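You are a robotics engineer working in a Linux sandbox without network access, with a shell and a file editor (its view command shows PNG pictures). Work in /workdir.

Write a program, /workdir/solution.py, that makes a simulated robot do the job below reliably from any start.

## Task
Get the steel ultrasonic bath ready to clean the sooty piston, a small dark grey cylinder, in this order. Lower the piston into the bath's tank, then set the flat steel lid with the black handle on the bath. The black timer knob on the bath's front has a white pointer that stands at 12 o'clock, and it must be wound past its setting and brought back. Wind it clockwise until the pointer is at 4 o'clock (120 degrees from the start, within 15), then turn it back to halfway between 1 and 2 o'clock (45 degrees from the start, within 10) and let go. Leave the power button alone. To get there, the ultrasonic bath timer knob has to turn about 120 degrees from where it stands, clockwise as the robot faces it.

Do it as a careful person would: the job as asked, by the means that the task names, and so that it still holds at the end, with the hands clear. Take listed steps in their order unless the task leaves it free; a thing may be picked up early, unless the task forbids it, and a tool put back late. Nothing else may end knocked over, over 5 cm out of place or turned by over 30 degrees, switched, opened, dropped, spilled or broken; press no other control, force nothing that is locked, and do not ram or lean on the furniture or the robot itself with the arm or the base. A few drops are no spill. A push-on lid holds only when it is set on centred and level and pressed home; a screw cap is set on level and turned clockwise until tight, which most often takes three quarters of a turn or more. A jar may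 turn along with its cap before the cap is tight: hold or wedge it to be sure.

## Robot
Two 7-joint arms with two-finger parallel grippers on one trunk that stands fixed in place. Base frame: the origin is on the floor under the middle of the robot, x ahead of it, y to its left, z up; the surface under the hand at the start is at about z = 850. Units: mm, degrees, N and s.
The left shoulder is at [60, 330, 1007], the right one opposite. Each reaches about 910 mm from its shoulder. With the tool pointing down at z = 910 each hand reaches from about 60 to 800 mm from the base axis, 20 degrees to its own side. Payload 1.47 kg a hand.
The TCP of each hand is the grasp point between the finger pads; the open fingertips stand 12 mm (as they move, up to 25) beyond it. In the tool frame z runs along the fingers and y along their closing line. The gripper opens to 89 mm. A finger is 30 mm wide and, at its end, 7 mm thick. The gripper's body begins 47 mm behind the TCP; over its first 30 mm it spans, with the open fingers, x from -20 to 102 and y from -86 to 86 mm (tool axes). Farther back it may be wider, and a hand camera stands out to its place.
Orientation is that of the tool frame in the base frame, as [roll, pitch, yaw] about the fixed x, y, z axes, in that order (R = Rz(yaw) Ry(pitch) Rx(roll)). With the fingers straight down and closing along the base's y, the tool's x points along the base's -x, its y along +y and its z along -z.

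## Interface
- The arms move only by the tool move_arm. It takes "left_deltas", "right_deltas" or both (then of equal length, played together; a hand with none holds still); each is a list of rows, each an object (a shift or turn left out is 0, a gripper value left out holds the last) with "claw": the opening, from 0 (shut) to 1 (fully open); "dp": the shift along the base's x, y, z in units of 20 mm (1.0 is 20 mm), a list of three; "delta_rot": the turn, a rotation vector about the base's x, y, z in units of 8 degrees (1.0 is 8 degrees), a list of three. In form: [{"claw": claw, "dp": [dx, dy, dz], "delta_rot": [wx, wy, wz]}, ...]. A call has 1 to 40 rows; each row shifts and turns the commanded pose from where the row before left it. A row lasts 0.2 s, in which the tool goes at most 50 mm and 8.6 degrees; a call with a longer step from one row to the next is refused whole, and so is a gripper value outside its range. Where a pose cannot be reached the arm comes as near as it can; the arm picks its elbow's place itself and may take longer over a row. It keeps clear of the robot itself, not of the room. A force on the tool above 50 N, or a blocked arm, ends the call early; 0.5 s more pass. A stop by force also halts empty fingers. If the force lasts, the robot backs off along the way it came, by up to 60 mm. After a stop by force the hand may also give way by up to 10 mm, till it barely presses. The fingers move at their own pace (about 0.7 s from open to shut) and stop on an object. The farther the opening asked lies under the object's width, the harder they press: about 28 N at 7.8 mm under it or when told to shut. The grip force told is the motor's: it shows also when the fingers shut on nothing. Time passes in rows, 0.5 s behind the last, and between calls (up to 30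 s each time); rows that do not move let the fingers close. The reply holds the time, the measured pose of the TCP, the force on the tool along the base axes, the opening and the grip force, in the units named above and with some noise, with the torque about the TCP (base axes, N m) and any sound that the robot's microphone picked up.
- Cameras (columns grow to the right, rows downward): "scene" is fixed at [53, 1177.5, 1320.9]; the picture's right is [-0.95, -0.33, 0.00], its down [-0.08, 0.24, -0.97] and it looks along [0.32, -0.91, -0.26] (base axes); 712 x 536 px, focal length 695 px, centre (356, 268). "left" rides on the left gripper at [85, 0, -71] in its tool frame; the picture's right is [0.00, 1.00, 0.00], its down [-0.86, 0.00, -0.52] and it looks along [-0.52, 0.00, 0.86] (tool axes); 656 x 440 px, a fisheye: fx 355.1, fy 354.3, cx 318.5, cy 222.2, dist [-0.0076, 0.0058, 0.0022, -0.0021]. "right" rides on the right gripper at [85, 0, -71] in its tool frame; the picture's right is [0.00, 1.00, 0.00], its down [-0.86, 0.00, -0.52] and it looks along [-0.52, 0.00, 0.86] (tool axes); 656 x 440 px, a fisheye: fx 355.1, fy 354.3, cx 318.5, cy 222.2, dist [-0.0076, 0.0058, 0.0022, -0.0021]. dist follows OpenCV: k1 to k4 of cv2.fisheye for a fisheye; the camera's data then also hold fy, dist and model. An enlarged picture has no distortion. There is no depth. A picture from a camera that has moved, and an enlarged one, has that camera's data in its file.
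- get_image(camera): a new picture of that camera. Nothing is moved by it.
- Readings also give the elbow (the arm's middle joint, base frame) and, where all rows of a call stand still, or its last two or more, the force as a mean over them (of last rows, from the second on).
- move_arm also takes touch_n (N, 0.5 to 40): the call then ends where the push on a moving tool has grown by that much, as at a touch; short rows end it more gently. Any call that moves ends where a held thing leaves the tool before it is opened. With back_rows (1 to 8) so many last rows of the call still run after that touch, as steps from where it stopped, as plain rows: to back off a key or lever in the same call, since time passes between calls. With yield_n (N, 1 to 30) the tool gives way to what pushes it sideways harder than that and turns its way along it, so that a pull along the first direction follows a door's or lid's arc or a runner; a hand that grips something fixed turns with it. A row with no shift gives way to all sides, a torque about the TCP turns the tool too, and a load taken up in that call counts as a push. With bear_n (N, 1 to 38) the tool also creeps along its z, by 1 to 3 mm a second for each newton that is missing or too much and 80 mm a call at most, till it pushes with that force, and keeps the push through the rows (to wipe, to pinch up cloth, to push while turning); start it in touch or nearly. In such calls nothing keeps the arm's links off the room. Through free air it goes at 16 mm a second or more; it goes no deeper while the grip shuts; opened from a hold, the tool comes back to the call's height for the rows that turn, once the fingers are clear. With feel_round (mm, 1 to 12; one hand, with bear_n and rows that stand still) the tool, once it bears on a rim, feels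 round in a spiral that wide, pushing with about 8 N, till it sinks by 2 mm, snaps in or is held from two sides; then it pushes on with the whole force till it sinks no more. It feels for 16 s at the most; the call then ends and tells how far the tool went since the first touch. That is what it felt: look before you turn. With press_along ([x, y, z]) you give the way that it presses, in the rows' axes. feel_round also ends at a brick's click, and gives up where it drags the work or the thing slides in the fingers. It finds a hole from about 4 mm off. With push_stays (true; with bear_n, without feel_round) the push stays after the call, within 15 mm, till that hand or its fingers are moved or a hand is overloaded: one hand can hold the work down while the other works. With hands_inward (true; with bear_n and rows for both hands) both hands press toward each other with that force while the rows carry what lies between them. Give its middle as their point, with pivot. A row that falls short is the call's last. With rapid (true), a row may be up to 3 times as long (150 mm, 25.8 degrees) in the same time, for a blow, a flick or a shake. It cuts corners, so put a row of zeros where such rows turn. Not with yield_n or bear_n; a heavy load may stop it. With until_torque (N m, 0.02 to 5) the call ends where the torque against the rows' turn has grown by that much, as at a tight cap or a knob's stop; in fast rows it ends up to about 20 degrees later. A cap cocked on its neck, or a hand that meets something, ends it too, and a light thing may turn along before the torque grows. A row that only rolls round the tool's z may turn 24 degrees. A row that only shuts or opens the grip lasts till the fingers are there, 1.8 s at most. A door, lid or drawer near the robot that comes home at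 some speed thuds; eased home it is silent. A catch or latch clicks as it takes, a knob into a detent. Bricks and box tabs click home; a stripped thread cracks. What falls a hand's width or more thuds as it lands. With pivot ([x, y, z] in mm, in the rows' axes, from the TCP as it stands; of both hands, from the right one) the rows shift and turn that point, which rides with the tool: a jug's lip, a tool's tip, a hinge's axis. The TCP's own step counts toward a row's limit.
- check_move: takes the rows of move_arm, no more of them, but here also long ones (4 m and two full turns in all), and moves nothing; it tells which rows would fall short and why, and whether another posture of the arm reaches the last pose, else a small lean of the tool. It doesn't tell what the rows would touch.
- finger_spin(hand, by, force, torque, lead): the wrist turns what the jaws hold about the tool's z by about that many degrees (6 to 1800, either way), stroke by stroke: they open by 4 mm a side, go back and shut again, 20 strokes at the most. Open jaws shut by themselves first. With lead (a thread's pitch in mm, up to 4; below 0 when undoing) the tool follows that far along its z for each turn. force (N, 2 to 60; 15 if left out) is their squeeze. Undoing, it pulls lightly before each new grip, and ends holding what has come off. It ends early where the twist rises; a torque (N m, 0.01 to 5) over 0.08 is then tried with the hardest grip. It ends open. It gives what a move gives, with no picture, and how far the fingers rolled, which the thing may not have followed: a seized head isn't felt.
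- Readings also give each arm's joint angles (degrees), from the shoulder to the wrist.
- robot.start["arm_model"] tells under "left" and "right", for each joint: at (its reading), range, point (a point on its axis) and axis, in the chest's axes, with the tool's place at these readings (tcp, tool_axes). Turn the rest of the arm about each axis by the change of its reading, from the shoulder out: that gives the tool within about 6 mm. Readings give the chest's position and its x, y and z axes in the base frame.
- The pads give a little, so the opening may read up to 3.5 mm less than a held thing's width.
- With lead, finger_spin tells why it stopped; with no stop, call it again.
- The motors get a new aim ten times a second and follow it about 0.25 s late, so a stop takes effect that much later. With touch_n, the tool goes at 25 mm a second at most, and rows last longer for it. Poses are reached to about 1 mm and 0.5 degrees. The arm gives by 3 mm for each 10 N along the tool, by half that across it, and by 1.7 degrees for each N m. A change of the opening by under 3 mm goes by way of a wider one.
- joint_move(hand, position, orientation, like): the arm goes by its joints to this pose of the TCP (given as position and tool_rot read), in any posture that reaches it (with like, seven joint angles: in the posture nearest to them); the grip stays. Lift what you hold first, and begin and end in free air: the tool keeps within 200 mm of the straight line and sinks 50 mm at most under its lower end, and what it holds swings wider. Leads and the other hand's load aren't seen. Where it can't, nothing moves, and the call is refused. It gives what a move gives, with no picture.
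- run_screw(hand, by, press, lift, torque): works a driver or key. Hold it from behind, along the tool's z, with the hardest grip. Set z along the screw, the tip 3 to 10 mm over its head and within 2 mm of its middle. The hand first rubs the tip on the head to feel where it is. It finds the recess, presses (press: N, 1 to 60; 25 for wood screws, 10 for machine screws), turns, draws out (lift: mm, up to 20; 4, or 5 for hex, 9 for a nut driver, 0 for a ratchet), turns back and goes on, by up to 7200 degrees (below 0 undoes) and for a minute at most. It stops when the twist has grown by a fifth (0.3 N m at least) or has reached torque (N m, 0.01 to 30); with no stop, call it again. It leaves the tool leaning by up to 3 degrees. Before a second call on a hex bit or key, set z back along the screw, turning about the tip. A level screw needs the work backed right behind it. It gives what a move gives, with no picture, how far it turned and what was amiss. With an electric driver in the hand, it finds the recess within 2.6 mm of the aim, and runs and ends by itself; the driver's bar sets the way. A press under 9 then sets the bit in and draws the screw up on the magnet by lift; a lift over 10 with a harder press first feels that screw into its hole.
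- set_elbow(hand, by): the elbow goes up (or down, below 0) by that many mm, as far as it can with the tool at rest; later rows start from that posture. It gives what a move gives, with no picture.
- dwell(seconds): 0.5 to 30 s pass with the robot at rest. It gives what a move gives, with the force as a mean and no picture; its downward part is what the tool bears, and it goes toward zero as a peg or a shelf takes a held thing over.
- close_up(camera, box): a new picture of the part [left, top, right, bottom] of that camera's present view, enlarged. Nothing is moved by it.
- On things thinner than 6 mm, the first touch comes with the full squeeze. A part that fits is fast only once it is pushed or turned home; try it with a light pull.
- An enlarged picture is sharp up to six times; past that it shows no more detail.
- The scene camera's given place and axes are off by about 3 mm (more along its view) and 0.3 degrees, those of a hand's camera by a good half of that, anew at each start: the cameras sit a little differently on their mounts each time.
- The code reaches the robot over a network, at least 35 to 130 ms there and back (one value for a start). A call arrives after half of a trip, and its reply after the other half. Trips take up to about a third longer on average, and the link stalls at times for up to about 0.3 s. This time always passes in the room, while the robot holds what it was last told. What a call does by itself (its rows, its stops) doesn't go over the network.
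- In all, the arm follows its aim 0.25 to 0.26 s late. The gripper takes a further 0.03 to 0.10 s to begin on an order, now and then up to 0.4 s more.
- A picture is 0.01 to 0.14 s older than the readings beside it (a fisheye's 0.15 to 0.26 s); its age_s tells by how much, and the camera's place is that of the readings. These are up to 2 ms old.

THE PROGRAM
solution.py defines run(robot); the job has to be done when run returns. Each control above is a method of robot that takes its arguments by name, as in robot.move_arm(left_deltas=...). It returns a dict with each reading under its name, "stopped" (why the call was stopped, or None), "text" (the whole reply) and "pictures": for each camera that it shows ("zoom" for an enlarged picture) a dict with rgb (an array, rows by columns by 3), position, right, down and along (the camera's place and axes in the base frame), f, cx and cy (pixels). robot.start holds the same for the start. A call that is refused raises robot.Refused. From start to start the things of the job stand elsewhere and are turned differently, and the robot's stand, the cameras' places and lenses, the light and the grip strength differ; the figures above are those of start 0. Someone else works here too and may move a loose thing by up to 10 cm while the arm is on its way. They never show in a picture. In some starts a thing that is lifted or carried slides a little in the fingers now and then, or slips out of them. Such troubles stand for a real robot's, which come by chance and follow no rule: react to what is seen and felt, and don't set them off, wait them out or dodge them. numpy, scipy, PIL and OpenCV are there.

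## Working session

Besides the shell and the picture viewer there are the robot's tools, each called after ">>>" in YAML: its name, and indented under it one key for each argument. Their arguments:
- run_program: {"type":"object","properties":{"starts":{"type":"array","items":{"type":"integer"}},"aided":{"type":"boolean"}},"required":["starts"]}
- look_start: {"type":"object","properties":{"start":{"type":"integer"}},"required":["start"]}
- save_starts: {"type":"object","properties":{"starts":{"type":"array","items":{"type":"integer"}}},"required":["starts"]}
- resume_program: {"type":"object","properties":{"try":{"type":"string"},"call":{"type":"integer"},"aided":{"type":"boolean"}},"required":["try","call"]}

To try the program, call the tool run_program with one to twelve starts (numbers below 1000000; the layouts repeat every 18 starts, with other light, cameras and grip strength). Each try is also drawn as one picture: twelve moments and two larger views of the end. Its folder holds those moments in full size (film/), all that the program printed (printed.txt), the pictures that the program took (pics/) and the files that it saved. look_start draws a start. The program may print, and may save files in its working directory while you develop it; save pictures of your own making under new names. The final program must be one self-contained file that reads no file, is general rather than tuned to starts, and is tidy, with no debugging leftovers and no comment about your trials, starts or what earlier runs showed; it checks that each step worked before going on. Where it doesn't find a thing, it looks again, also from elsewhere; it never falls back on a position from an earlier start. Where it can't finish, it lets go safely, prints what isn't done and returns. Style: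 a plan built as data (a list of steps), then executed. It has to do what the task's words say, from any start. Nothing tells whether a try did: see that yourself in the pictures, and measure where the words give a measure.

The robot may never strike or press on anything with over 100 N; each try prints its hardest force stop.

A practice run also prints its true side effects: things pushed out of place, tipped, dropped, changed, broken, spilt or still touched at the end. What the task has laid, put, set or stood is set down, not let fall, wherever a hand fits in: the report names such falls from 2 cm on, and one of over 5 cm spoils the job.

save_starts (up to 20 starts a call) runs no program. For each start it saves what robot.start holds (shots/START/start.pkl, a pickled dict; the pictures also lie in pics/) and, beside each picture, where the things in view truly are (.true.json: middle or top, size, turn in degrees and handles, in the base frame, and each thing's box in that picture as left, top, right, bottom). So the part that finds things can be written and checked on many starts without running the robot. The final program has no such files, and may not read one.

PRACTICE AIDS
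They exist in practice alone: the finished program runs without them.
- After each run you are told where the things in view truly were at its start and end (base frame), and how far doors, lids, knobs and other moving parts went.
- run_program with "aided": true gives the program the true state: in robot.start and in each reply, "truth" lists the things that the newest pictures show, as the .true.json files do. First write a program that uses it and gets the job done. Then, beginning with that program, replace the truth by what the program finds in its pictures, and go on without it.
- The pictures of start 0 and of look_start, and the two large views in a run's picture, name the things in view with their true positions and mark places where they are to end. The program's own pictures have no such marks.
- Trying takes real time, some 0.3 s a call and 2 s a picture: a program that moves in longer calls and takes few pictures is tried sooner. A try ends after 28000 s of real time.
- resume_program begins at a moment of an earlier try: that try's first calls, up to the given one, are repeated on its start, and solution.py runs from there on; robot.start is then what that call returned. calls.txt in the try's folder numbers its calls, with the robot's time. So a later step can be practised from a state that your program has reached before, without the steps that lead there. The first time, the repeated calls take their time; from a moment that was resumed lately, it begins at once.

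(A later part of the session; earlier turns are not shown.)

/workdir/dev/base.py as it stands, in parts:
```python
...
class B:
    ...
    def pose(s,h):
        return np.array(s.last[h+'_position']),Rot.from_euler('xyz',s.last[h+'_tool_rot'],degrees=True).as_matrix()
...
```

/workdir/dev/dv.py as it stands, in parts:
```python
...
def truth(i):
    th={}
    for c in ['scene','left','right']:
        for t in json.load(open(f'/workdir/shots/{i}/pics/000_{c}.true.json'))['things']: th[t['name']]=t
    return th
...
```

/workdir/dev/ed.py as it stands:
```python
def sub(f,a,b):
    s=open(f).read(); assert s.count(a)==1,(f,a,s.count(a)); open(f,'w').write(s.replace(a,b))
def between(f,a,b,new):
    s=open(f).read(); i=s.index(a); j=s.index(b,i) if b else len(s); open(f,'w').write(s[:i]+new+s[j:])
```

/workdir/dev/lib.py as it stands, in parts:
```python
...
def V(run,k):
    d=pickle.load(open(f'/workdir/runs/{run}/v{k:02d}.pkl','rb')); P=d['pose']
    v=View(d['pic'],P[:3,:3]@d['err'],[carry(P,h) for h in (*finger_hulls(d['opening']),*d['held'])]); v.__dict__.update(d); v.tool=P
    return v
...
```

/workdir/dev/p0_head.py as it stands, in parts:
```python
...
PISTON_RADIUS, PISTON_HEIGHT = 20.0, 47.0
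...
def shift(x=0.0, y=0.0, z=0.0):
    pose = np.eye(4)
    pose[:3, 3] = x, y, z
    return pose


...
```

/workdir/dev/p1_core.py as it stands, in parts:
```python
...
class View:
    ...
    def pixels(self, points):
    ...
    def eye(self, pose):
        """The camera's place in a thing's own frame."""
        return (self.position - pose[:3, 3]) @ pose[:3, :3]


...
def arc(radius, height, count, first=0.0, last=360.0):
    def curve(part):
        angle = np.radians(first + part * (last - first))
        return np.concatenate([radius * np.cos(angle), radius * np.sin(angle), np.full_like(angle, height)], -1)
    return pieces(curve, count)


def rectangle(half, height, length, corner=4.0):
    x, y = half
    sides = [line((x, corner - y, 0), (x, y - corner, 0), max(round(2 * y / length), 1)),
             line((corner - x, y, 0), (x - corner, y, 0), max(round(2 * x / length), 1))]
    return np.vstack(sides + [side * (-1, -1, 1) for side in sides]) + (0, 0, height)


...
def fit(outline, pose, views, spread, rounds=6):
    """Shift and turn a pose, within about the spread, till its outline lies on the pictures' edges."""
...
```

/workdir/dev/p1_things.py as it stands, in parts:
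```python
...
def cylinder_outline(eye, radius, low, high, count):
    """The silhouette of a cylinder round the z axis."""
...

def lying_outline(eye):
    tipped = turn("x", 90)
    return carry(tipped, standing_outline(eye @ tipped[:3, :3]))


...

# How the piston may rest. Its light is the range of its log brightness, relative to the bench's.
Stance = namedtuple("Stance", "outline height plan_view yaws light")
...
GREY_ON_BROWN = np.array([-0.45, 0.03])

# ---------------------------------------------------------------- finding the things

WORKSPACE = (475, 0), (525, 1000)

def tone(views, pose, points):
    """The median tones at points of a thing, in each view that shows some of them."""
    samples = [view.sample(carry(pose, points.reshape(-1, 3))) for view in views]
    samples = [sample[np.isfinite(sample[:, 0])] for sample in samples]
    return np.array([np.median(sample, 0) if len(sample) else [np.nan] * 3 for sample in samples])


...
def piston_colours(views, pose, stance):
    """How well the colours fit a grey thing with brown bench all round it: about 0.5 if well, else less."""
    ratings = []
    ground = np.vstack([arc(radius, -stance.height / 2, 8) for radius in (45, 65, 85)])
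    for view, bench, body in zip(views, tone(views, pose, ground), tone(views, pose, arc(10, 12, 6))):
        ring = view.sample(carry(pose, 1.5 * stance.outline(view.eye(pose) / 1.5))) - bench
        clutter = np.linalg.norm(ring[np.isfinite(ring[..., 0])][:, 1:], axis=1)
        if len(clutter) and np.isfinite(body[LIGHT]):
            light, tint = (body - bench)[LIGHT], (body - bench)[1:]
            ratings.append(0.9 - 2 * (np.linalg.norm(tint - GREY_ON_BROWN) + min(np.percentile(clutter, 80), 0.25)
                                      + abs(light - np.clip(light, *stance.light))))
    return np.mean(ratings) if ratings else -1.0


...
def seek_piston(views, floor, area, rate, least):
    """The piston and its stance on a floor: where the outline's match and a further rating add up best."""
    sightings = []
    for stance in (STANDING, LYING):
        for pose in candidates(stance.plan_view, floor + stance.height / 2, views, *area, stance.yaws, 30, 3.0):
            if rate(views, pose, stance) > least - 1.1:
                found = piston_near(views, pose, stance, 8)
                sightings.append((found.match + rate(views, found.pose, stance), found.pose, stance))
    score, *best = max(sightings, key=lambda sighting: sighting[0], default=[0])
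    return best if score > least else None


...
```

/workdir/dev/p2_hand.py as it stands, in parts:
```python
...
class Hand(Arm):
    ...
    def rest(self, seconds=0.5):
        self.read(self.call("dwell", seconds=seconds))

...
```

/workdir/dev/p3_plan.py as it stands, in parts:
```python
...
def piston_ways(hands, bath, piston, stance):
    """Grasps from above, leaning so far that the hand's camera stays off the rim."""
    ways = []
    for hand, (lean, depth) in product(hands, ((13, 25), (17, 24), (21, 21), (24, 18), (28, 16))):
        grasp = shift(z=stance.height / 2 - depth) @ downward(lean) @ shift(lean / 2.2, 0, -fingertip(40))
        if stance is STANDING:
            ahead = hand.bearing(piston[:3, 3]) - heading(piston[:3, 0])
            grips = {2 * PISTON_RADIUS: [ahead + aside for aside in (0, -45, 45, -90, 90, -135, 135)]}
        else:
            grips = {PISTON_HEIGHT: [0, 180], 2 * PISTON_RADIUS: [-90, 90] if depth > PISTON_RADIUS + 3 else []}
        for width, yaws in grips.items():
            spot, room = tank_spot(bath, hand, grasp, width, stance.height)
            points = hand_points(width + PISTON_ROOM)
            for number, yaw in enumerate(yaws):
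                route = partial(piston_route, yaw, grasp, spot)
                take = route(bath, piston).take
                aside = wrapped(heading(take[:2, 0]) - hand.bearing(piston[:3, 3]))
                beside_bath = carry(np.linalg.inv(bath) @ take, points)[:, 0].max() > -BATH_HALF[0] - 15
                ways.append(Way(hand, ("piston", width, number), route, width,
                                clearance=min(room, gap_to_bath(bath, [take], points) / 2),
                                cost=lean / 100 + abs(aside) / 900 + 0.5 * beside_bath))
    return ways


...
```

```bash
cd /workdir/dev; cat p4_job.py; cat dev_tail.py; cat lib.py
```

```text
# ---------------------------------------------------------------- the steps

BENCH_PARTS = [(620, 0), (330, 300), (330, -300), (600, 450), (600, -450), (250, 650), (250, -650)]


class Job:
    """What is known about the things, and the steps that handle them."""

    def __init__(self, robot):
        self.hands = [Hand(robot, name) for name in HANDS]
        for hand in self.hands:
            hand.calibrate(robot.start["pictures"][hand.name])
        self.views = [hand.view(robot.start["pictures"][hand.name]) for hand in self.hands]
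        self.bath = self.thing = self.stance = None
        self.way = self.last_known = self.tank_view = None
        self.carrying = False
        self.blocked = Counter()
        self.mistaken = []

    @property
    def route(self):
        return self.way.route(self.bath, self.thing)

    def make_room_for(self, hand):
        for other in self.hands:
            if other is not hand:
                other.park()

    def begin(self, ways):
        """Choose a way of handling the thing and bring its hand to where it starts."""
        self.way = None
        for way, joints in ranked(ways, self.bath, self.thing, self.blocked)[:8]:
            route = way.route(self.bath, self.thing)
            self.make_room_for(way.hand)
            try:
                way.hand.swing_to(route.ready, joints)
            except Blocked:
                continue
            if way.hand.can_drive(route):
                self.way = way
                return way.hand
        raise Trouble("neither hand has a way to it")

    def outlooks(self, places, stand_off):
        """The latest wide views; then new ones, of the places given and of every part of the bench."""
        if self.views:
            yield self.views
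        parts = [shift(x, y, BENCH) for x, y in BENCH_PARTS]
        if places:
            parts.sort(key=partial(apart, places[0]))
        for place in places + parts:
            point = place[:3, 3]
            for hand in sorted(self.hands, key=lambda hand: np.linalg.norm(point - hand.shoulder) + 120 * hand.parked):
                pose = hand.outlook(point, stand_off)
                try:
                    self.make_room_for(hand)
                    hand.swing_to(pose, hand.follow([[pose]])[0][0])
                except Blocked:
                    continue
                hand.rest()
                self.views = [hand.view()]
                yield self.views
                break

    def search(self, seek, *places, stand_off=60):
        for views in self.outlooks([place for place in places if place is not None], stand_off):
            found = seek(views)
            if found:
                return found
        raise Trouble("it is not to be seen from any side")

    def find_bath(self):
        self.bath = self.search(seek_bath, self.bath, stand_off=350).pose

    def measure_bath(self, view):
        """Measure the bath's place anew in a close view from above."""
        found = fit(bath_outline, self.bath, [view], (8, 8, 0, 0, 0, 3))
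        if found.match < 0.6 or found.seen < 0.4:
            raise Trouble("the bath is not where it was seen")
        self.bath = found.pose

    def rate_on_bench(self, views, pose, stance):
        """What speaks for the piston being here: its colours, and nearness to where it last was."""
        if within(pose, self.bath, BATH_HALF + 17):
            return -1.0
        doubt = 0.15 * sum(apart(pose, spot) < 30 for spot in self.mistaken)
        if self.last_known is not None:
            doubt += np.clip((apart(pose, self.last_known) - 100) / 1500, 0, 0.15)
        return piston_colours(views, pose, stance) - doubt

    def rate_in_tank(self, views, pose, stance):
        return 0.15 * (apart(pose, self.last_known) < 30) if within(pose, self.bath, TANK_HALF - 12) else -1.0

    def find_piston(self):
        seek = partial(seek_piston, floor=BENCH, area=WORKSPACE, rate=self.rate_on_bench, least=1.05)
        self.thing, self.stance = self.search(seek, self.last_known)
        if self.last_known is None:
            self.last_known = self.thing

    def sight_piston(self, spread, least):
        found = piston_near([self.way.hand.view()], self.thing, self.stance, spread)
        if found.match < least:
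            self.mistaken.append(self.thing)
            raise Trouble("the piston is not where it was seen")
        self.thing = self.last_known = found.pose

    def close_on_thing(self):
        hand = self.way.hand
        hand.grip(0)
        hand.rest()
        if not hand.holds(self.way.width):
            raise Trouble(f"the fingers closed to {hand.opening:.0f} mm, not to {self.way.width:.0f}")

    def carry_on(self, *route, **pace):
        self.way.hand.move(*route, **pace)
        if not self.way.hand.holds(self.way.width):
            raise Trouble("it is no longer held as it was taken")

    def pick_piston(self):
        hand = self.begin(piston_ways(self.hands, self.bath, self.thing, self.stance))
        hand.move(self.route.hover)
        self.sight_piston(10, 0.65)
        hand.grip(self.way.width + PISTON_ROOM)
        hand.move(raised(self.route.take, 40))
        if hand.feel(self.route.take, step=5):
            raise Blocked("the fingers met something beside the piston")
        self.sight_piston(6, 0.5)
        if hand.distance_to(self.route.take) > 3:
            hand.move(self.route.take, step=5)
        self.close_on_thing()
        self.carrying = True
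        self.carry_on(self.route.lift, step=30)

    def lower_piston(self):
        hand, route = self.way.hand, self.route
        self.carry_on(route.front, route.over, step=30)
        piston = box_points((-25, 25), (-25, 25), (-30, 25))
        in_hand = np.linalg.inv(route.take) @ self.thing
        self.measure_bath(hand.view(held=[carry(in_hand, piston)]))
        route = self.route
        touched = (hand.feel(route.over, route.inside, backed(route.put, 8), step=5)
                   or hand.feel(route.put, raised(route.put, -10), force=3, step=1.5))
        if not touched or hand.distance_to(route.put) > 18:
            raise Blocked("the piston did not come to rest on the tank's floor")
        hand.grip(self.way.width + PISTON_RELEASE)
        self.carrying, self.last_known = False, hand.pose @ in_hand
        hand.move(backed(hand.aim, 40), route.over, step=15)
        hand.grip(FULL_OPENING)

    def look_into_tank(self):
        hand, route = self.way.hand, self.route
        if hand.distance_to(route.over) > 10:
            hand.move(route.away, route.over)
        self.tank_view = hand.view()
        hand.move(route.away)
        self.measure_bath(self.tank_view)

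    def check_piston(self):
        tank = self.bath[:2, 3], (120, 120)
        if not seek_piston([self.tank_view], self.bath[2, 3] - TANK_DEPTH, tank, self.rate_in_tank, 0.58):
            raise Trouble("the piston is not to be seen in the tank")
        self.last_known = None

    def find_lid(self):
        before_bath = self.bath @ shift(-250, 0, -BATH_HEIGHT)
        self.thing = self.last_known = self.search(
            partial(seek_lid, bath=self.bath), self.last_known, before_bath, self.bath).pose

    def pick_lid(self):
        hand = self.begin(lid_ways(self.hands, self.bath, self.thing))
        hand.move(self.route.hover)
        found = seek_lid([hand.view()], self.bath)
        if not found or apart(found.pose, self.thing) > 20:
            raise Trouble("the lid is not where it was seen")
        turned = abs(wrapped(heading(found.pose[:, 0]) - heading(self.thing[:, 0]))) > 90
        self.thing = found.pose @ turn("z", 180 * turned)
        take = self.route.take
        hand.grip(HANDLE_OPENING)
        hand.move(backed(take, 40))
        if hand.feel(take):
            if hand.distance_to(take) > 8:
                raise Blocked("the fingers met something before they were round the handle")
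            hand.move(backed(hand.aim, 3))
        if fit(lid_outline, self.thing, [hand.view()], (6, 6, 6, 0, 0, 2)).match < 0.5:
            raise Trouble("the lid is not under the fingers")
        self.close_on_thing()
        self.carrying = True
        self.carry_on(self.route.clear, step=10)

    def set_lid(self):
        hand, route = self.way.hand, self.route
        self.carry_on(route.lift, route.front, route.over, step=25, step_degrees=6)
        low = route.low
        if hand.feel(raised(route.over, low[2, 3] - route.over[2, 3]), force=4):
            hand.move(raised(hand.aim, 8))
            low = raised(low, hand.aim[2, 3] - low[2, 3])
        if hand.feel(low, force=3):
            raise Blocked("the lid met something over the bath")
        if not hand.feel(raised(route.put, -10), step=1.5) or hand.pose[2, 3] > route.put[2, 3] + 22:
            raise Blocked("the lid did not come to rest on the rim")
        hand.grip(HANDLE_OPENING)
        self.carrying = False
        self.last_known = self.bath
        hand.move(backed(hand.aim, 40), step=15)
        hand.move(route.look, step=25)
        hand.grip(FULL_OPENING)

    def check_lid(self):
        found = seek_lid([self.way.hand.view()], self.bath)
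        if not found:
            raise Trouble("the lid is not to be seen on the bath")
        self.last_known = found.pose
        miss = np.linalg.norm((found.pose - self.bath)[:3, 3])
        twist = abs(wrapped(heading(found.pose[:, 0]) - heading(self.bath[:, 0]), 180))
        if miss > 9 or twist > 4:
            raise Trouble(f"the lid is off by {miss:.0f} mm and {twist:.0f} degrees")

    def face_knob(self):
        self.thing = self.bath @ shift(*KNOB_AT)
        hand = self.begin(knob_ways(self.hands))
        hand.move(self.route.look)
        self.thing = knob_near(hand.view(), self.thing, 7)
        hand.grip(KNOB_OPENING)

    def reach_round_knob(self):
        hand = self.way.hand
        if hand.feel(self.route.take):
            short = hand.distance_to(self.route.take)
            if short > 5:
                raise Blocked("the fingers met something before they were round the knob")
            self.thing = self.thing @ shift(-short - 2.5)
            hand.move(self.route.take)

    def roll_round_knob(self, angle):
        hand, knob = self.way.hand, self.thing
        grasp = np.linalg.inv(knob) @ self.route.take
        now = Rotation.from_matrix((np.linalg.inv(knob) @ hand.aim @ np.linalg.inv(grasp))[:3, :3])
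        angles = np.linspace(now.as_rotvec(degrees=True)[0], angle, 2 + int(STROKE / 4))[1:]
        hand.move(*(knob @ turn("x", part) @ grasp for part in angles))

    def turn_knob(self, target):
        """Read the pointer, turn the knob by what is missing in short strokes, back off and read it again."""
        hand = self.way.hand
        for tries_left in (3, 2, 1, 0):
            missing = target - pointer_angle(hand.view(), self.thing)
            if abs(missing) < 5:
                return
            if not tries_left:
                raise Trouble(f"the pointer stayed {abs(missing):.0f} degrees from its mark")
            self.reach_round_knob()
            strokes = int(np.ceil(abs(missing) / STROKE))
            for _ in range(strokes):
                self.roll_round_knob(-missing / strokes / 2)
                self.close_on_thing()
                self.roll_round_knob(missing / strokes / 2)
                hand.grip(KNOB_OPENING)
            self.roll_round_knob(0)
            hand.move(self.route.look, step=10)

    def leave_knob(self):
        self.way.hand.move(self.route.ready)
        self.way.hand.grip(FULL_OPENING)

    def put_back(self):
        """Set what is held down where it was taken from, or else right below."""
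        hand, route = self.way.hand, self.route
        try:
            hand.withdraw()
            over_bath = hand.distance_to(self.bath) < np.linalg.norm((ready_above(route.front) - self.bath)[:3, 3])
            hand.move(*[route.front] * int(over_bath), route.lift, raised(route.take, 25), step=25)
        except Blocked as trouble:
            print(f"On the way back: {trouble}.")
        hand.feel(raised(hand.aim, BENCH - hand.aim[2, 3]), force=4, step=5)

    def get_clear(self, trouble):
        """After a trouble: let go safely and bring the working hand up into free air."""
        self.views = []
        if self.way is None:
            return
        hand = self.way.hand
        self.blocked[hand.name, self.way.kind] += isinstance(trouble, Blocked)
        hand.rest()
        if self.carrying and hand.opening < 3:
            self.last_known = shift(*hand.pose[:2, 3], BENCH)
        elif self.carrying:
            try:
                self.put_back()
            except Trouble as further:
                print(f"While putting it back: {further}.")
        self.carrying = False
        try:
            hand.grip(min(max(hand.opening, self.way.width) + 12, FULL_OPENING))
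            hand.withdraw()
            hand.grip(FULL_OPENING)
        except Trouble as further:
            print(f"While getting clear: {further}.")


# ---------------------------------------------------------------- the plan

Step = namedtuple("Step", "name action back_to")
WOUND, SETTING = 120.0, 45.0
TRIES = 5

PLAN = [
    Step("find the bath", Job.find_bath, "find the bath"),
    Step("find the piston", Job.find_piston, "find the piston"),
    Step("pick up the piston", Job.pick_piston, "find the piston"),
    Step("lower the piston into the tank", Job.lower_piston, "look into the tank"),
    Step("look into the tank", Job.look_into_tank, "find the bath"),
    Step("see the piston in the tank", Job.check_piston, "find the piston"),
    Step("find the lid", Job.find_lid, "find the lid"),
    Step("pick up the lid", Job.pick_lid, "find the lid"),
    Step("set the lid on the bath", Job.set_lid, "see the lid square on the bath"),
    Step("see the lid square on the bath", Job.check_lid, "find the lid"),
    Step("face the timer knob", Job.face_knob, "face the timer knob"),
    Step("wind the knob to 4 o'clock", partial(Job.turn_knob, target=WOUND), "face the timer knob"),
    Step("turn the knob back to its setting", partial(Job.turn_knob, target=SETTING), "face the timer knob"),
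    Step("take the hand away", Job.leave_knob, "take the hand away"),
]


def run(robot):
    job = Job(robot)
    names = [step.name for step in PLAN]
    failures, index = Counter(), 0
    while index < len(PLAN):
        step = PLAN[index]
        try:
            step.action(job)
            index += 1
        except Trouble as trouble:
            print(f"Could not {step.name}: {trouble}.")
            job.get_clear(trouble)
            failures[step.name] += 1
            index = names.index(step.back_to)
            if failures[step.name] >= TRIES:
                print("Not done: " + "; ".join(names[index:]) + ".")
                return
    print("Done: the piston is in the tank, the lid is on and the timer is set.")


# ================= DEV
import pickle, time
np.set_printoptions(precision=1, suppress=True, linewidth=200)
_S = dict(n=0, step='', truth={}, log=[], job=None)
def _log(*a): _S['log'].append(' '.join(map(str, a)))
_call = Hand.call
def call(self, control, **kw):
    r = _call(self, control, **kw)
    if control == 'get_image':
        _S['truth'] = {t['name']: t for t in r.get('truth') or []}
    elif control == 'check_move':
        _log('    check', r['text'][:150])
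    else:
        n = self.name; rows = kw.get(n + '_deltas', [])
        _log('  %6.1f' % r['time'], n[0], control[:5], len(rows), kw.get('touch_n', ''), np.array(r[n + '_position']), 'F', np.array(r[n + '_contact_force']), 'w', r[n + '_grip_width'], 'q', np.array(r[n + '_joint angles']).round().astype(int), r['stopped'] or '', r.get('heard') or '')
        _S['t'] = r['time']
    return r
Hand.call = call
_view = Hand.view
def view(self, picture=None, held=()):
    pic = picture or self.call('get_image', camera=self.name)['pictures'][self.name]
    v = _view(self, pic, held); j = _S['job']
    pickle.dump(dict(pic=pic, pose=self.pose, opening=self.opening, err=self.camera_error, held=held, truth=_S['truth'], step=_S['step'], hand=self.name, bath=j and j.bath, thing=j and j.thing), open('v%02d.pkl' % _S['n'], 'wb'))
    _log('  view', _S['n']); _S['n'] += 1
    return v
Hand.view = view
_judge = judge
def judge(o, p, v):
    f = _judge(o, p, v)
    if _S['step'][:4] != 'find' and f.match > (.45 if 'see the pis' in _S['step'] or 'lid' in _S['step'] else -9):
        _log('    fit', o.__name__[:-8], p[:3, 3], 'yaw %.1f tilt %.1f m %.2f s %.2f' % (heading(p[:, 0]), np.degrees(np.arccos(min(p[2, 2], 1))), f.match, f.seen))
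    return f
_pa = pointer_angle
def pointer_angle(v, k):
    a = _pa(v, k); _log('    pointer %.1f' % a, _S['truth'].get('ultrasonic bath timer knob', {}).get('now')); _S.setdefault('ang', []).append(round(a)); return a
_begin = Job.begin
def begin(self, ways):
    h = _begin(self, ways); _log('    way', h.name, self.way.kind, 'clear %.1f cost %.2f' % (self.way.clearance, self.way.cost)); return h
Job.begin = begin
_carry_on = Job.carry_on
def carry_on(self, *r, **k):
    _carry_on(self, *r, **k); h = self.way.hand
    if AIDED[0]:
        h.view(); t = _S['truth'].get('bath lid' if self.way.kind[0] == 'lid' else 'sooty piston')
        if t: _log('    held', (np.array(t['centre']) - h.pose[:3, 3]) @ h.pose[:3, :3], 'yaw', t['yaw'], 'tilt', t['tilt'])
Job.carry_on = carry_on
AIDED = [False]
def _wrap(st):
    def act(job):
        _S['step'] = st.name; _S['job'] = job; _log('#', st.name); t = time.process_time()
        try: st.action(job)
        except Trouble as e: _log('!!', e); raise
        _log('    ok cpu %.1f' % (time.process_time() - t), 'bath', job.bath[:2, 3], '%.1f' % heading(job.bath[:, 0]), 'thing', None if job.thing is None else job.thing[:3, 3], 'lying' if job.stance is LYING else '')
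    return st._replace(action=act)
PLAN = [_wrap(s) for s in PLAN]
_run = run
def run(robot):
    AIDED[0] = 'truth' in robot.start
    try: _run(robot)
    finally:
        open('log.txt', 'w').write('\n'.join(_S['log'])); print('t', _S.get('t'), _S.get('ang'))
import os
from dv import *
for f in os.environ.get('PARTS','p0_head p1_core p1_things').split():
    if os.path.exists(f'/workdir/dev/{f}.py'): exec(compile(open(f'/workdir/dev/{f}.py').read(),f,'exec'))
np.set_printoptions(precision=2,suppress=True,linewidth=200)
IDS=sorted(map(int,os.listdir('/workdir/shots')))
def toolpose(s,c):
    P=shift(*s[c+'_position']); P[:3,:3]=Rotation.from_euler('xyz',s[c+'_tool_rot'],degrees=True).as_matrix(); return P
def draw(pic,view,items,S=2,gamma=.6):
    im=(255*(pic['rgb'][...,::-1]/255.)**gamma).astype(np.uint8)
    im=cv2.resize(im,None,fx=S,fy=S,interpolation=cv2.INTER_CUBIC)
    m=cv2.resize(np.isnan(view.tones[...,0]).astype(np.uint8),None,fx=S,fy=S)>0
    im[m]=im[m]*.7+np.array([60,0,0])
    for outline,pose,col in items:
        for uv in view.pixels(carry(pose,outline(view.eye(pose))))[:,::2].reshape(-1,2):
            if np.abs(uv).max()<3000: cv2.circle(im,tuple(((uv+.5)*S-.5).round().astype(int).tolist()),1,col,-1)
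    return im
def startviews(i,cal=True):
    s=start(i); vs=[]
    for c in HANDS:
        P=toolpose(s,c); pic=s['pictures'][c]
        off=P[:3,3]-fit(pads_outline,P,[View(pic)],(6,6,6,0,0,0),7).pose[:3,3] if cal else 0
        vs.append(View(pic,off,[carry(P,h) for h in finger_hulls(89)])); vs[-1].pic=pic
    return vs
def trueposes(T):
    t=T['ultrasonic bath']; b=placed(*t['centre'][:2],1030,t['yaw']+90)
    t=T['bath lid']; l=placed(*t['centre'][:2],850,t['yaw']+90)
    return b,l,shift(*T['sooty piston']['centre'][:2],873.5)
_cal={}
def runview(run,n):
    d=L(run,n); i=int(run.split('start')[1]); s=start(i); P=d['pose']; pic=d['pic']
    own=(pic['position']-P[:3,3])@P[:3,:3]
    c=min(HANDS,key=lambda c:np.linalg.norm((s['pictures'][c]['position']-toolpose(s,c)[:3,3])@toolpose(s,c)[:3,:3]-own))
    if (i,c) not in _cal:
        Q=toolpose(s,c); _cal[i,c]=-(np.linalg.inv(Q)@fit(pads_outline,Q,[View(s['pictures'][c])],(6,6,6,0,0,0),7).pose)[:3,3]
    v=View(pic,P[:3,:3]@_cal[i,c],[carry(P,h) for h in finger_hulls(d['opening'])]); v.pic=pic; v.tool=P; v.truth={t['name']:t for t in d['truth']}
    return v
import glob
def V(run,k):
    d=pickle.load(open(f'/workdir/runs/{run}/v{k:02d}.pkl','rb')); P=d['pose']
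    v=View(d['pic'],P[:3,:3]@d['err'],[carry(P,h) for h in (*finger_hulls(d['opening']),*d['held'])]); v.__dict__.update(d); v.tool=P
    return v
def tp(v,name):
    t=v.truth.get(name)
    if t is None: return None
    if name=='sooty piston': return shift(*t['centre'])
    if name=='bath lid': return placed(*t['centre'][:2],t['foot_top_z'][0],t['yaw']+90)
    return placed(*t['centre'][:2],1030,t['yaw']+90)
```

```bash
cd /workdir/dev; cat dv.py; cat mk.sh; cat > t17.py <<'E'
from lib import *
ims=[]
for k in range(4,14):
    try: v=V('010_start1',k)
    except Exception as e: print(k,e); continue
    t=v.truth.get('sooty piston')
    if not t: continue
    P=shift(*t['centre']); c=v.pixels(P[:3,3][None])[0]
    im=(255*(v.pic['rgb'][...,::-1]/255.)**.6).astype(np.uint8)
    M=np.array([[4,0,150-4*c[0]],[0,4,150-4*c[1]]],float)
    ims.append(cv2.warpAffine(im,M,(300,300),flags=cv2.INTER_CUBIC)); print(k,t,v.eye(P))
while len(ims)%4: ims.append(ims[0]*0)
cv2.imwrite('/tmp/a.png',np.vstack([np.hstack(ims[i:i+4]) for i in range(0,len(ims),4)]))
E
python t17.py
```

```text
import numpy as np, cv2, pickle
from scipy.spatial.transform import Rotation as Rot
def project(p,P):
    d=np.asarray(P,float)-p['position']; x,y,z=d@p['right'],d@p['down'],d@p['along']
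    if p.get('model')=='fisheye':
        r=np.hypot(x,y)+1e-9; t=np.arctan2(r,z); k=p['dist']; td=t*(1+k[0]*t**2+k[1]*t**4+k[2]*t**6+k[3]*t**8)
        return np.stack([p['f']*x/r*td+p['cx'],p['fy']*y/r*td+p['cy']],-1)
    return np.stack([p['f']*x/z+p['cx'],p['f']*y/z+p['cy']],-1)
def ortho(p,o,u,v,ur,vr,s=2,grid=20,gain=1,gamma=1,off=0.0):
    a=np.arange(ur[0],ur[1],1/s); b=np.arange(vr[0],vr[1],1/s)
    P=np.asarray(o,float)+a[None,:,None]*np.asarray(u,float)+b[:,None,None]*np.asarray(v,float)
    uv=(project(p,P)+off).astype(np.float32)
    im=cv2.remap(p['rgb'][...,::-1].copy(),uv[...,0],uv[...,1],cv2.INTER_CUBIC)
    im=np.clip(255*(im/255.)**gamma*gain,0,255).astype(np.uint8)
    if grid:
        ov=im.copy()
        for g in range(-1000,1000,grid):
            if ur[0]<=g<ur[1]: x=int((g-ur[0])*s); cv2.line(ov,(x,0),(x,9999),(0,255,0),1); cv2.putText(im,str(g),(x+1,10),0,.35,(0,255,255));cv2.putText(ov,str(g),(x+1,10),0,.35,(0,255,255))
            if vr[0]<=g<vr[1]: y=int((g-vr[0])*s); cv2.line(ov,(0,y),(9999,y),(0,255,0),1); cv2.putText(im,str(g),(0,y-1),0,.35,(0,255,255));cv2.putText(ov,str(g),(0,y-1),0,.35,(0,255,255))
        im=cv2.addWeighted(im,.75,ov,.25,0)
    return im
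def tile(ims,n):
    h=max(i.shape[0] for i in ims); w=max(i.shape[1] for i in ims)
    ims=[cv2.copyMakeBorder(i if i.ndim==3 else cv2.cvtColor(i,cv2.COLOR_GRAY2BGR),0,h-i.shape[0],0,w-i.shape[1],0) for i in ims]
    while len(ims)%n: ims.append(ims[0]*0)
    return np.vstack([np.hstack(ims[i:i+n]) for i in range(0,len(ims),n)])
def L(run,n): return pickle.load(open(f'/workdir/runs/{run}/{n}.pkl','rb'))
import json
def start(i): return pickle.load(open(f'/workdir/shots/{i}/start.pkl','rb'))
def truth(i):
    th={}
    for c in ['scene','left','right']:
        for t in json.load(open(f'/workdir/shots/{i}/pics/000_{c}.true.json'))['things']: th[t['name']]=t
    return th
def bathframe(i):
    t=truth(i)['ultrasonic bath']; y=np.radians(t['yaw']+90)
    return np.array(t['centre'][:2]+[0.]),np.array([np.cos(y),np.sin(y),0]),np.array([-np.sin(y),np.cos(y),0])
def ray(p,u,v):
    x=(u-p['cx'])/p['f']; y=(v-p['cy'])/p.get('fy',p['f'])
    if p.get('model')=='fisheye':
        r=np.hypot(x,y); d=np.array([np.sin(r)*x/r,np.sin(r)*y/r,np.cos(r)])
    else: d=np.array([x,y,1.])
    d=d@np.array([p['right'],p['down'],p['along']]); return d/np.linalg.norm(d)
def tri(obs):
    A=np.zeros((3,3));b=np.zeros(3)
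    for o,d in obs:
        M=np.eye(3)-np.outer(d,d);A+=M;b+=M@o
    return np.linalg.solve(A,b)
#!/bin/bash
cd /workdir/dev
cat p0_head.py p1_core.py p1_things.py p2_hand.py p3_plan.py p4_job.py $1 > /workdir/solution.py
python -m py_compile /workdir/solution.py && python -m pyflakes /workdir/solution.py 2>/dev/null; wc -l /workdir/solution.py
4 {'name': 'sooty piston', 'centre': [401.0, -242.0, 873.0], 'size': [40.0, 40.0, 47.0], 'yaw': 15.0, 'tilt': 180, 'foot_top_z': [850.0, 897.0]} [-34.35  89.65 430.66]
5 {'name': 'sooty piston', 'centre': [401.0, -242.0, 873.0], 'size': [40.0, 40.0, 47.0], 'yaw': 15.0, 'tilt': 180, 'foot_top_z': [850.0, 897.0]} [  8.78 -51.37 433.29]
6 {'name': 'sooty piston', 'centre': [401.0, -242.0, 873.0], 'size': [40.0, 40.0, 47.0], 'yaw': 15.0, 'tilt': 180, 'foot_top_z': [850.0, 897.0]} [ 92.43 164.38 454.41]
7 {'name': 'sooty piston', 'centre': [401.0, -242.0, 873.0], 'size': [40.0, 40.0, 47.0], 'yaw': 15.0, 'tilt': 180, 'foot_top_z': [850.0, 897.0]} [ 170.14 -203.42  446.41]
8 {'name': 'sooty piston', 'centre': [401.0, -242.0, 873.0], 'size': [40.0, 40.0, 47.0], 'yaw': 15.0, 'tilt': 180, 'foot_top_z': [850.0, 897.0]} [-151.23 -408.08  443.09]
9 {'name': 'sooty piston', 'centre': [401.0, -242.0, 873.0], 'size': [40.0, 40.0, 47.0], 'yaw': 15.0, 'tilt': 180, 'foot_top_z': [850.0, 897.0]} [  7.95 531.05 431.06]
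10 {'name': 'sooty piston', 'centre': [401.0, -242.0, 873.0], 'size': [40.0, 40.0, 47.0], 'yaw': 15.0, 'tilt': 180, 'foot_top_z': [850.0, 897.0]} [ -3.78 -68.14 185.97]
11 {'name': 'sooty piston', 'centre': [401.0, -242.0, 873.0], 'size': [40.0, 40.0, 47.0], 'yaw': 15.0, 'tilt': 180, 'foot_top_z': [850.0, 897.0]} [-33.85  89.45 430.86]
12 {'name': 'sooty piston', 'centre': [401.0, -242.0, 873.0], 'size': [40.0, 40.0, 47.0], 'yaw': 15.0, 'tilt': 180, 'foot_top_z': [850.0, 897.0]} [  8.68 -51.07 433.49]
13 {'name': 'sooty piston', 'centre': [401.0, -242.0, 873.0], 'size': [40.0, 40.0, 47.0], 'yaw': 15.0, 'tilt': 180, 'foot_top_z': [850.0, 897.0]} [ 92.33 164.97 454.31]
```

View /tmp/a.png

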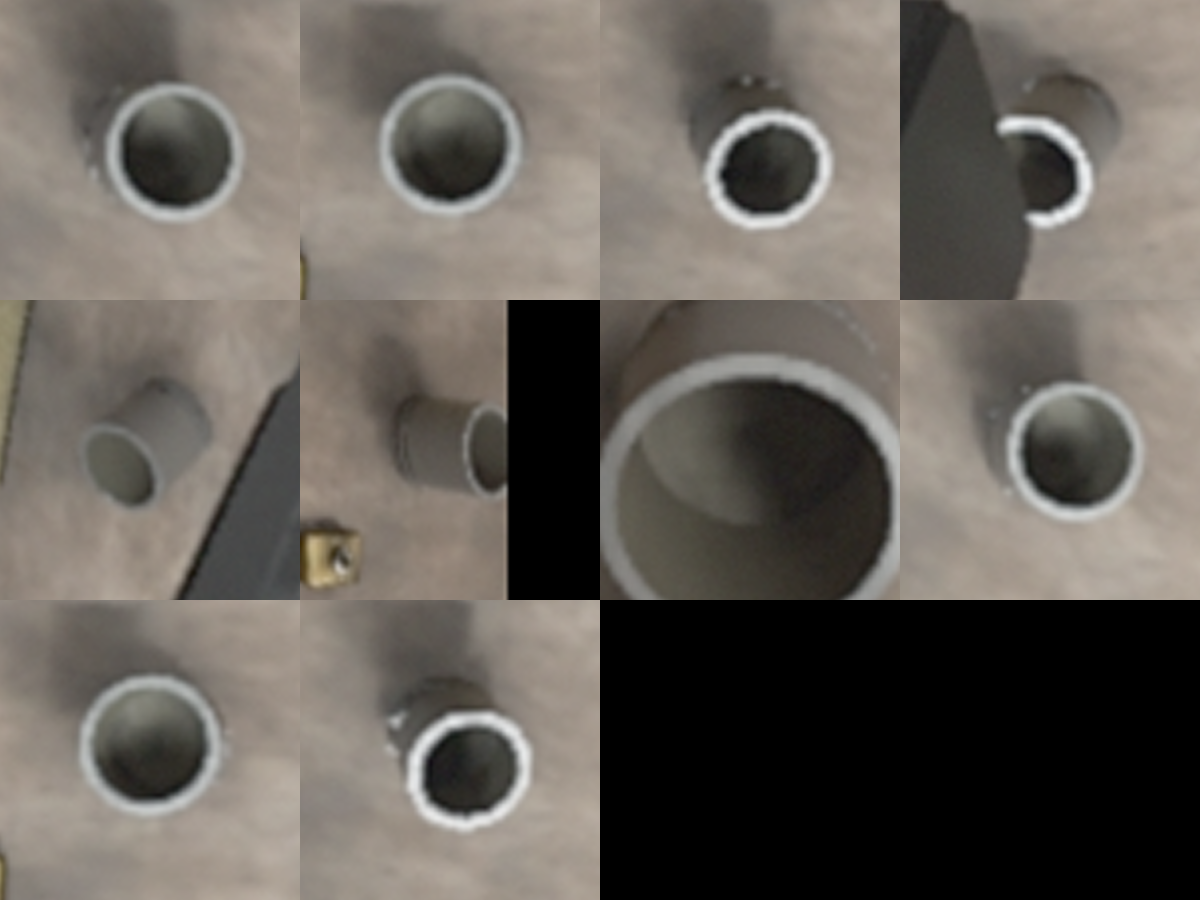

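```bash
cd /workdir/dev; cat > t18.py <<'E'
from lib import *
def upended_outline(eye):
    return np.vstack([cylinder_outline(eye, PISTON_RADIUS - 0.5, -PISTON_HEIGHT / 2 + 1.2, PISTON_HEIGHT / 2, 16), arc(16.3, PISTON_HEIGHT/2, 12)])
for k in range(4,14):
    v=V('010_start1',k); t=v.truth.get('sooty piston'); P=shift(401,-242,873.5)
    f=fit(upended_outline,P@shift(3,-3),[v],(8,8,0,0,0,0))
    ground = np.vstack([arc(radius, -23.5, 8) for radius in (45, 65, 85)])
    print(k,f.pose[:2,3]-P[:2,3],'%.2f %.2f'%(f.match,f.seen),'rim',(tone([v],f.pose,arc(18,23.5,8))-tone([v],f.pose,ground))[0],'in',(tone([v],f.pose,arc(10,23.5,8))-tone([v],f.pose,ground))[0])
E
python t18.py
```

```text
4 [ 2.28 -1.16] 0.78 1.00 rim [ 0.15 -0.33  0.02] in [-1.08 -0.15  0.07]
5 [ 2.85 -1.71] 0.97 1.00 rim [ 0.04 -0.35  0.02] in [-1.05 -0.14  0.07]
6 [ 0.74 -1.03] 0.92 1.00 rim [ 0.47 -0.31  0.  ] in [-1.46 -0.16  0.06]
7 [ 1.47 -1.98] 0.91 0.62 rim [ 0.4  -0.37 -0.  ] in [-1.54 -0.16 -0.  ]
8 [ 2.64 -3.45] 0.88 0.83 rim [-0.1  -0.2   0.02] in [-0.44 -0.06  0.1 ]
9 [ 2.21 -0.31] 0.92 0.71 rim [-0.13 -0.23  0.03] in [-0.85 -0.09  0.06]
10 [-0.54 -1.04] 0.85 1.00 rim [ 0.21 -0.39  0.03] in [-0.95 -0.14  0.07]
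11 [ 2.19 -1.13] 0.79 1.00 rim [ 0.14 -0.32  0.02] in [-1.11 -0.15  0.07]
12 [ 2.74 -1.83] 0.96 1.00 rim [ 0.05 -0.35  0.02] in [-1.09 -0.13  0.07]
13 [ 1.89 -1.72] 0.91 1.00 rim [ 0.53 -0.31 -0.  ] in [-1.43 -0.15  0.05]
```

```bash
cd /workdir/dev; cat > e4.py <<'E'
from ed import *
f='p1_things.py'
sub(f,'''def lying_outline(eye):''','''def upended_outline(eye):
    """Upside down, the piston shows its hollow inside a thin rim."""
    body = cylinder_outline(eye, PISTON_RADIUS - 0.5, -PISTON_HEIGHT / 2 + 1.2, PISTON_HEIGHT / 2, 16)
    return np.vstack([body, arc(PISTON_RADIUS - 3.7, PISTON_HEIGHT / 2, 12)])


def lying_outline(eye):''')
between(f,'# How the piston may rest.','\n\n# ---------------------------------------------------------------- finding','''# How the piston may rest. Its light (a range) and its tint are its tones relative to the brown bench's.
Stance = namedtuple("Stance", "outline height plan_view yaws light tint")
ROUND, OBLONG = arc(PISTON_RADIUS, PISTON_HEIGHT / 2, 12), rectangle((PISTON_RADIUS, PISTON_HEIGHT / 2), 4, 10, 0)
STANDING = Stance(standing_outline, PISTON_HEIGHT, ROUND, [0], (-0.7, 0.0), (-0.45, 0.03))
UPENDED = Stance(upended_outline, PISTON_HEIGHT, ROUND, [0], (-1.6, -0.5), (-0.16, 0.06))
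LYING = Stance(lying_outline, 2 * PISTON_RADIUS, OBLONG, range(-90, 90, 10), (-0.7, 0.6), (-0.45, 0.03))
''')
sub(f,'tint - GREY_ON_BROWN','tint - stance.tint')
sub(f,'for stance in (STANDING, LYING):','for stance in (STANDING, UPENDED, LYING):')
sub('p3_plan.py','if stance is STANDING:','if stance is not LYING:')
E
cat ed.py; python e4.py; sed -n '/^# How the piston/,/finding the things/p' p1_things.py; cat t8.py
```

```text
def sub(f,a,b):
    s=open(f).read(); assert s.count(a)==1,(f,a,s.count(a)); open(f,'w').write(s.replace(a,b))
def between(f,a,b,new):
    s=open(f).read(); i=s.index(a); j=s.index(b,i) if b else len(s); open(f,'w').write(s[:i]+new+s[j:])
# How the piston may rest. Its light (a range) and its tint are its tones relative to the brown bench's.
Stance = namedtuple("Stance", "outline height plan_view yaws light tint")
ROUND, OBLONG = arc(PISTON_RADIUS, PISTON_HEIGHT / 2, 12), rectangle((PISTON_RADIUS, PISTON_HEIGHT / 2), 4, 10, 0)
STANDING = Stance(standing_outline, PISTON_HEIGHT, ROUND, [0], (-0.7, 0.0), (-0.45, 0.03))
UPENDED = Stance(upended_outline, PISTON_HEIGHT, ROUND, [0], (-1.6, -0.5), (-0.16, 0.06))
LYING = Stance(lying_outline, 2 * PISTON_RADIUS, OBLONG, range(-90, 90, 10), (-0.7, 0.6), (-0.45, 0.03))


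# ---------------------------------------------------------------- finding the things
import os; os.environ['PARTS']='p0_head p1_core p1_things p2_hand p3_plan p4_job'; os.environ['OMP_NUM_THREADS']='1'
from lib import *
import time,types
from multiprocessing import Pool
cv2.setNumThreads(1)
def J(b,last=None):
    j=Job.__new__(Job); j.bath=b; j.mistaken=[]; j.last_known=last; return j
def one(i):
    b,l,p=trueposes(truth(i)); vs=startviews(i); t=time.time(); j=J(b)
    fl=seek_lid(vs,b); t2=time.time(); fp=seek_piston(vs,BENCH,WORKSPACE,j.rate_on_bench,1.0); t3=time.time()
    if not(fl and fp) or fp[1] is LYING: print(i,bool(fl),fp and fp[1] is LYING,flush=True); return None
    return [*(fl.pose-l)[:3,3],fl.match,*(fp[0]-p)[:2,3],judge(standing_outline,fp[0],vs).match+piston_colours(vs,*fp),t2-t,t3-t2]
def two(a):
    v=V(*a); j=J(v.bath); t=v.truth.get('sooty piston'); fp=seek_piston([v],BENCH,WORKSPACE,j.rate_on_bench,.8)
    if fp: print(a,t and t['centre'],fp[0][:3,3],'SL'[fp[1] is LYING],'%.2f'%(judge(fp[1].outline,fp[0],[v]).match+piston_colours([v],*fp)),flush=True)
with Pool(2) as P:
    E=np.array([e for e in P.map(one,IDS,1) if e]); print(E.mean(0),E.std(0),E.min(0),E.max(0),sep='\n')
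    P.map(two,[('008_start10',k) for k in range(4,12)]+[('008_start4',k) for k in range(6,16)]+[('008_start0',k) for k in (8,9,10,11)],1)
```

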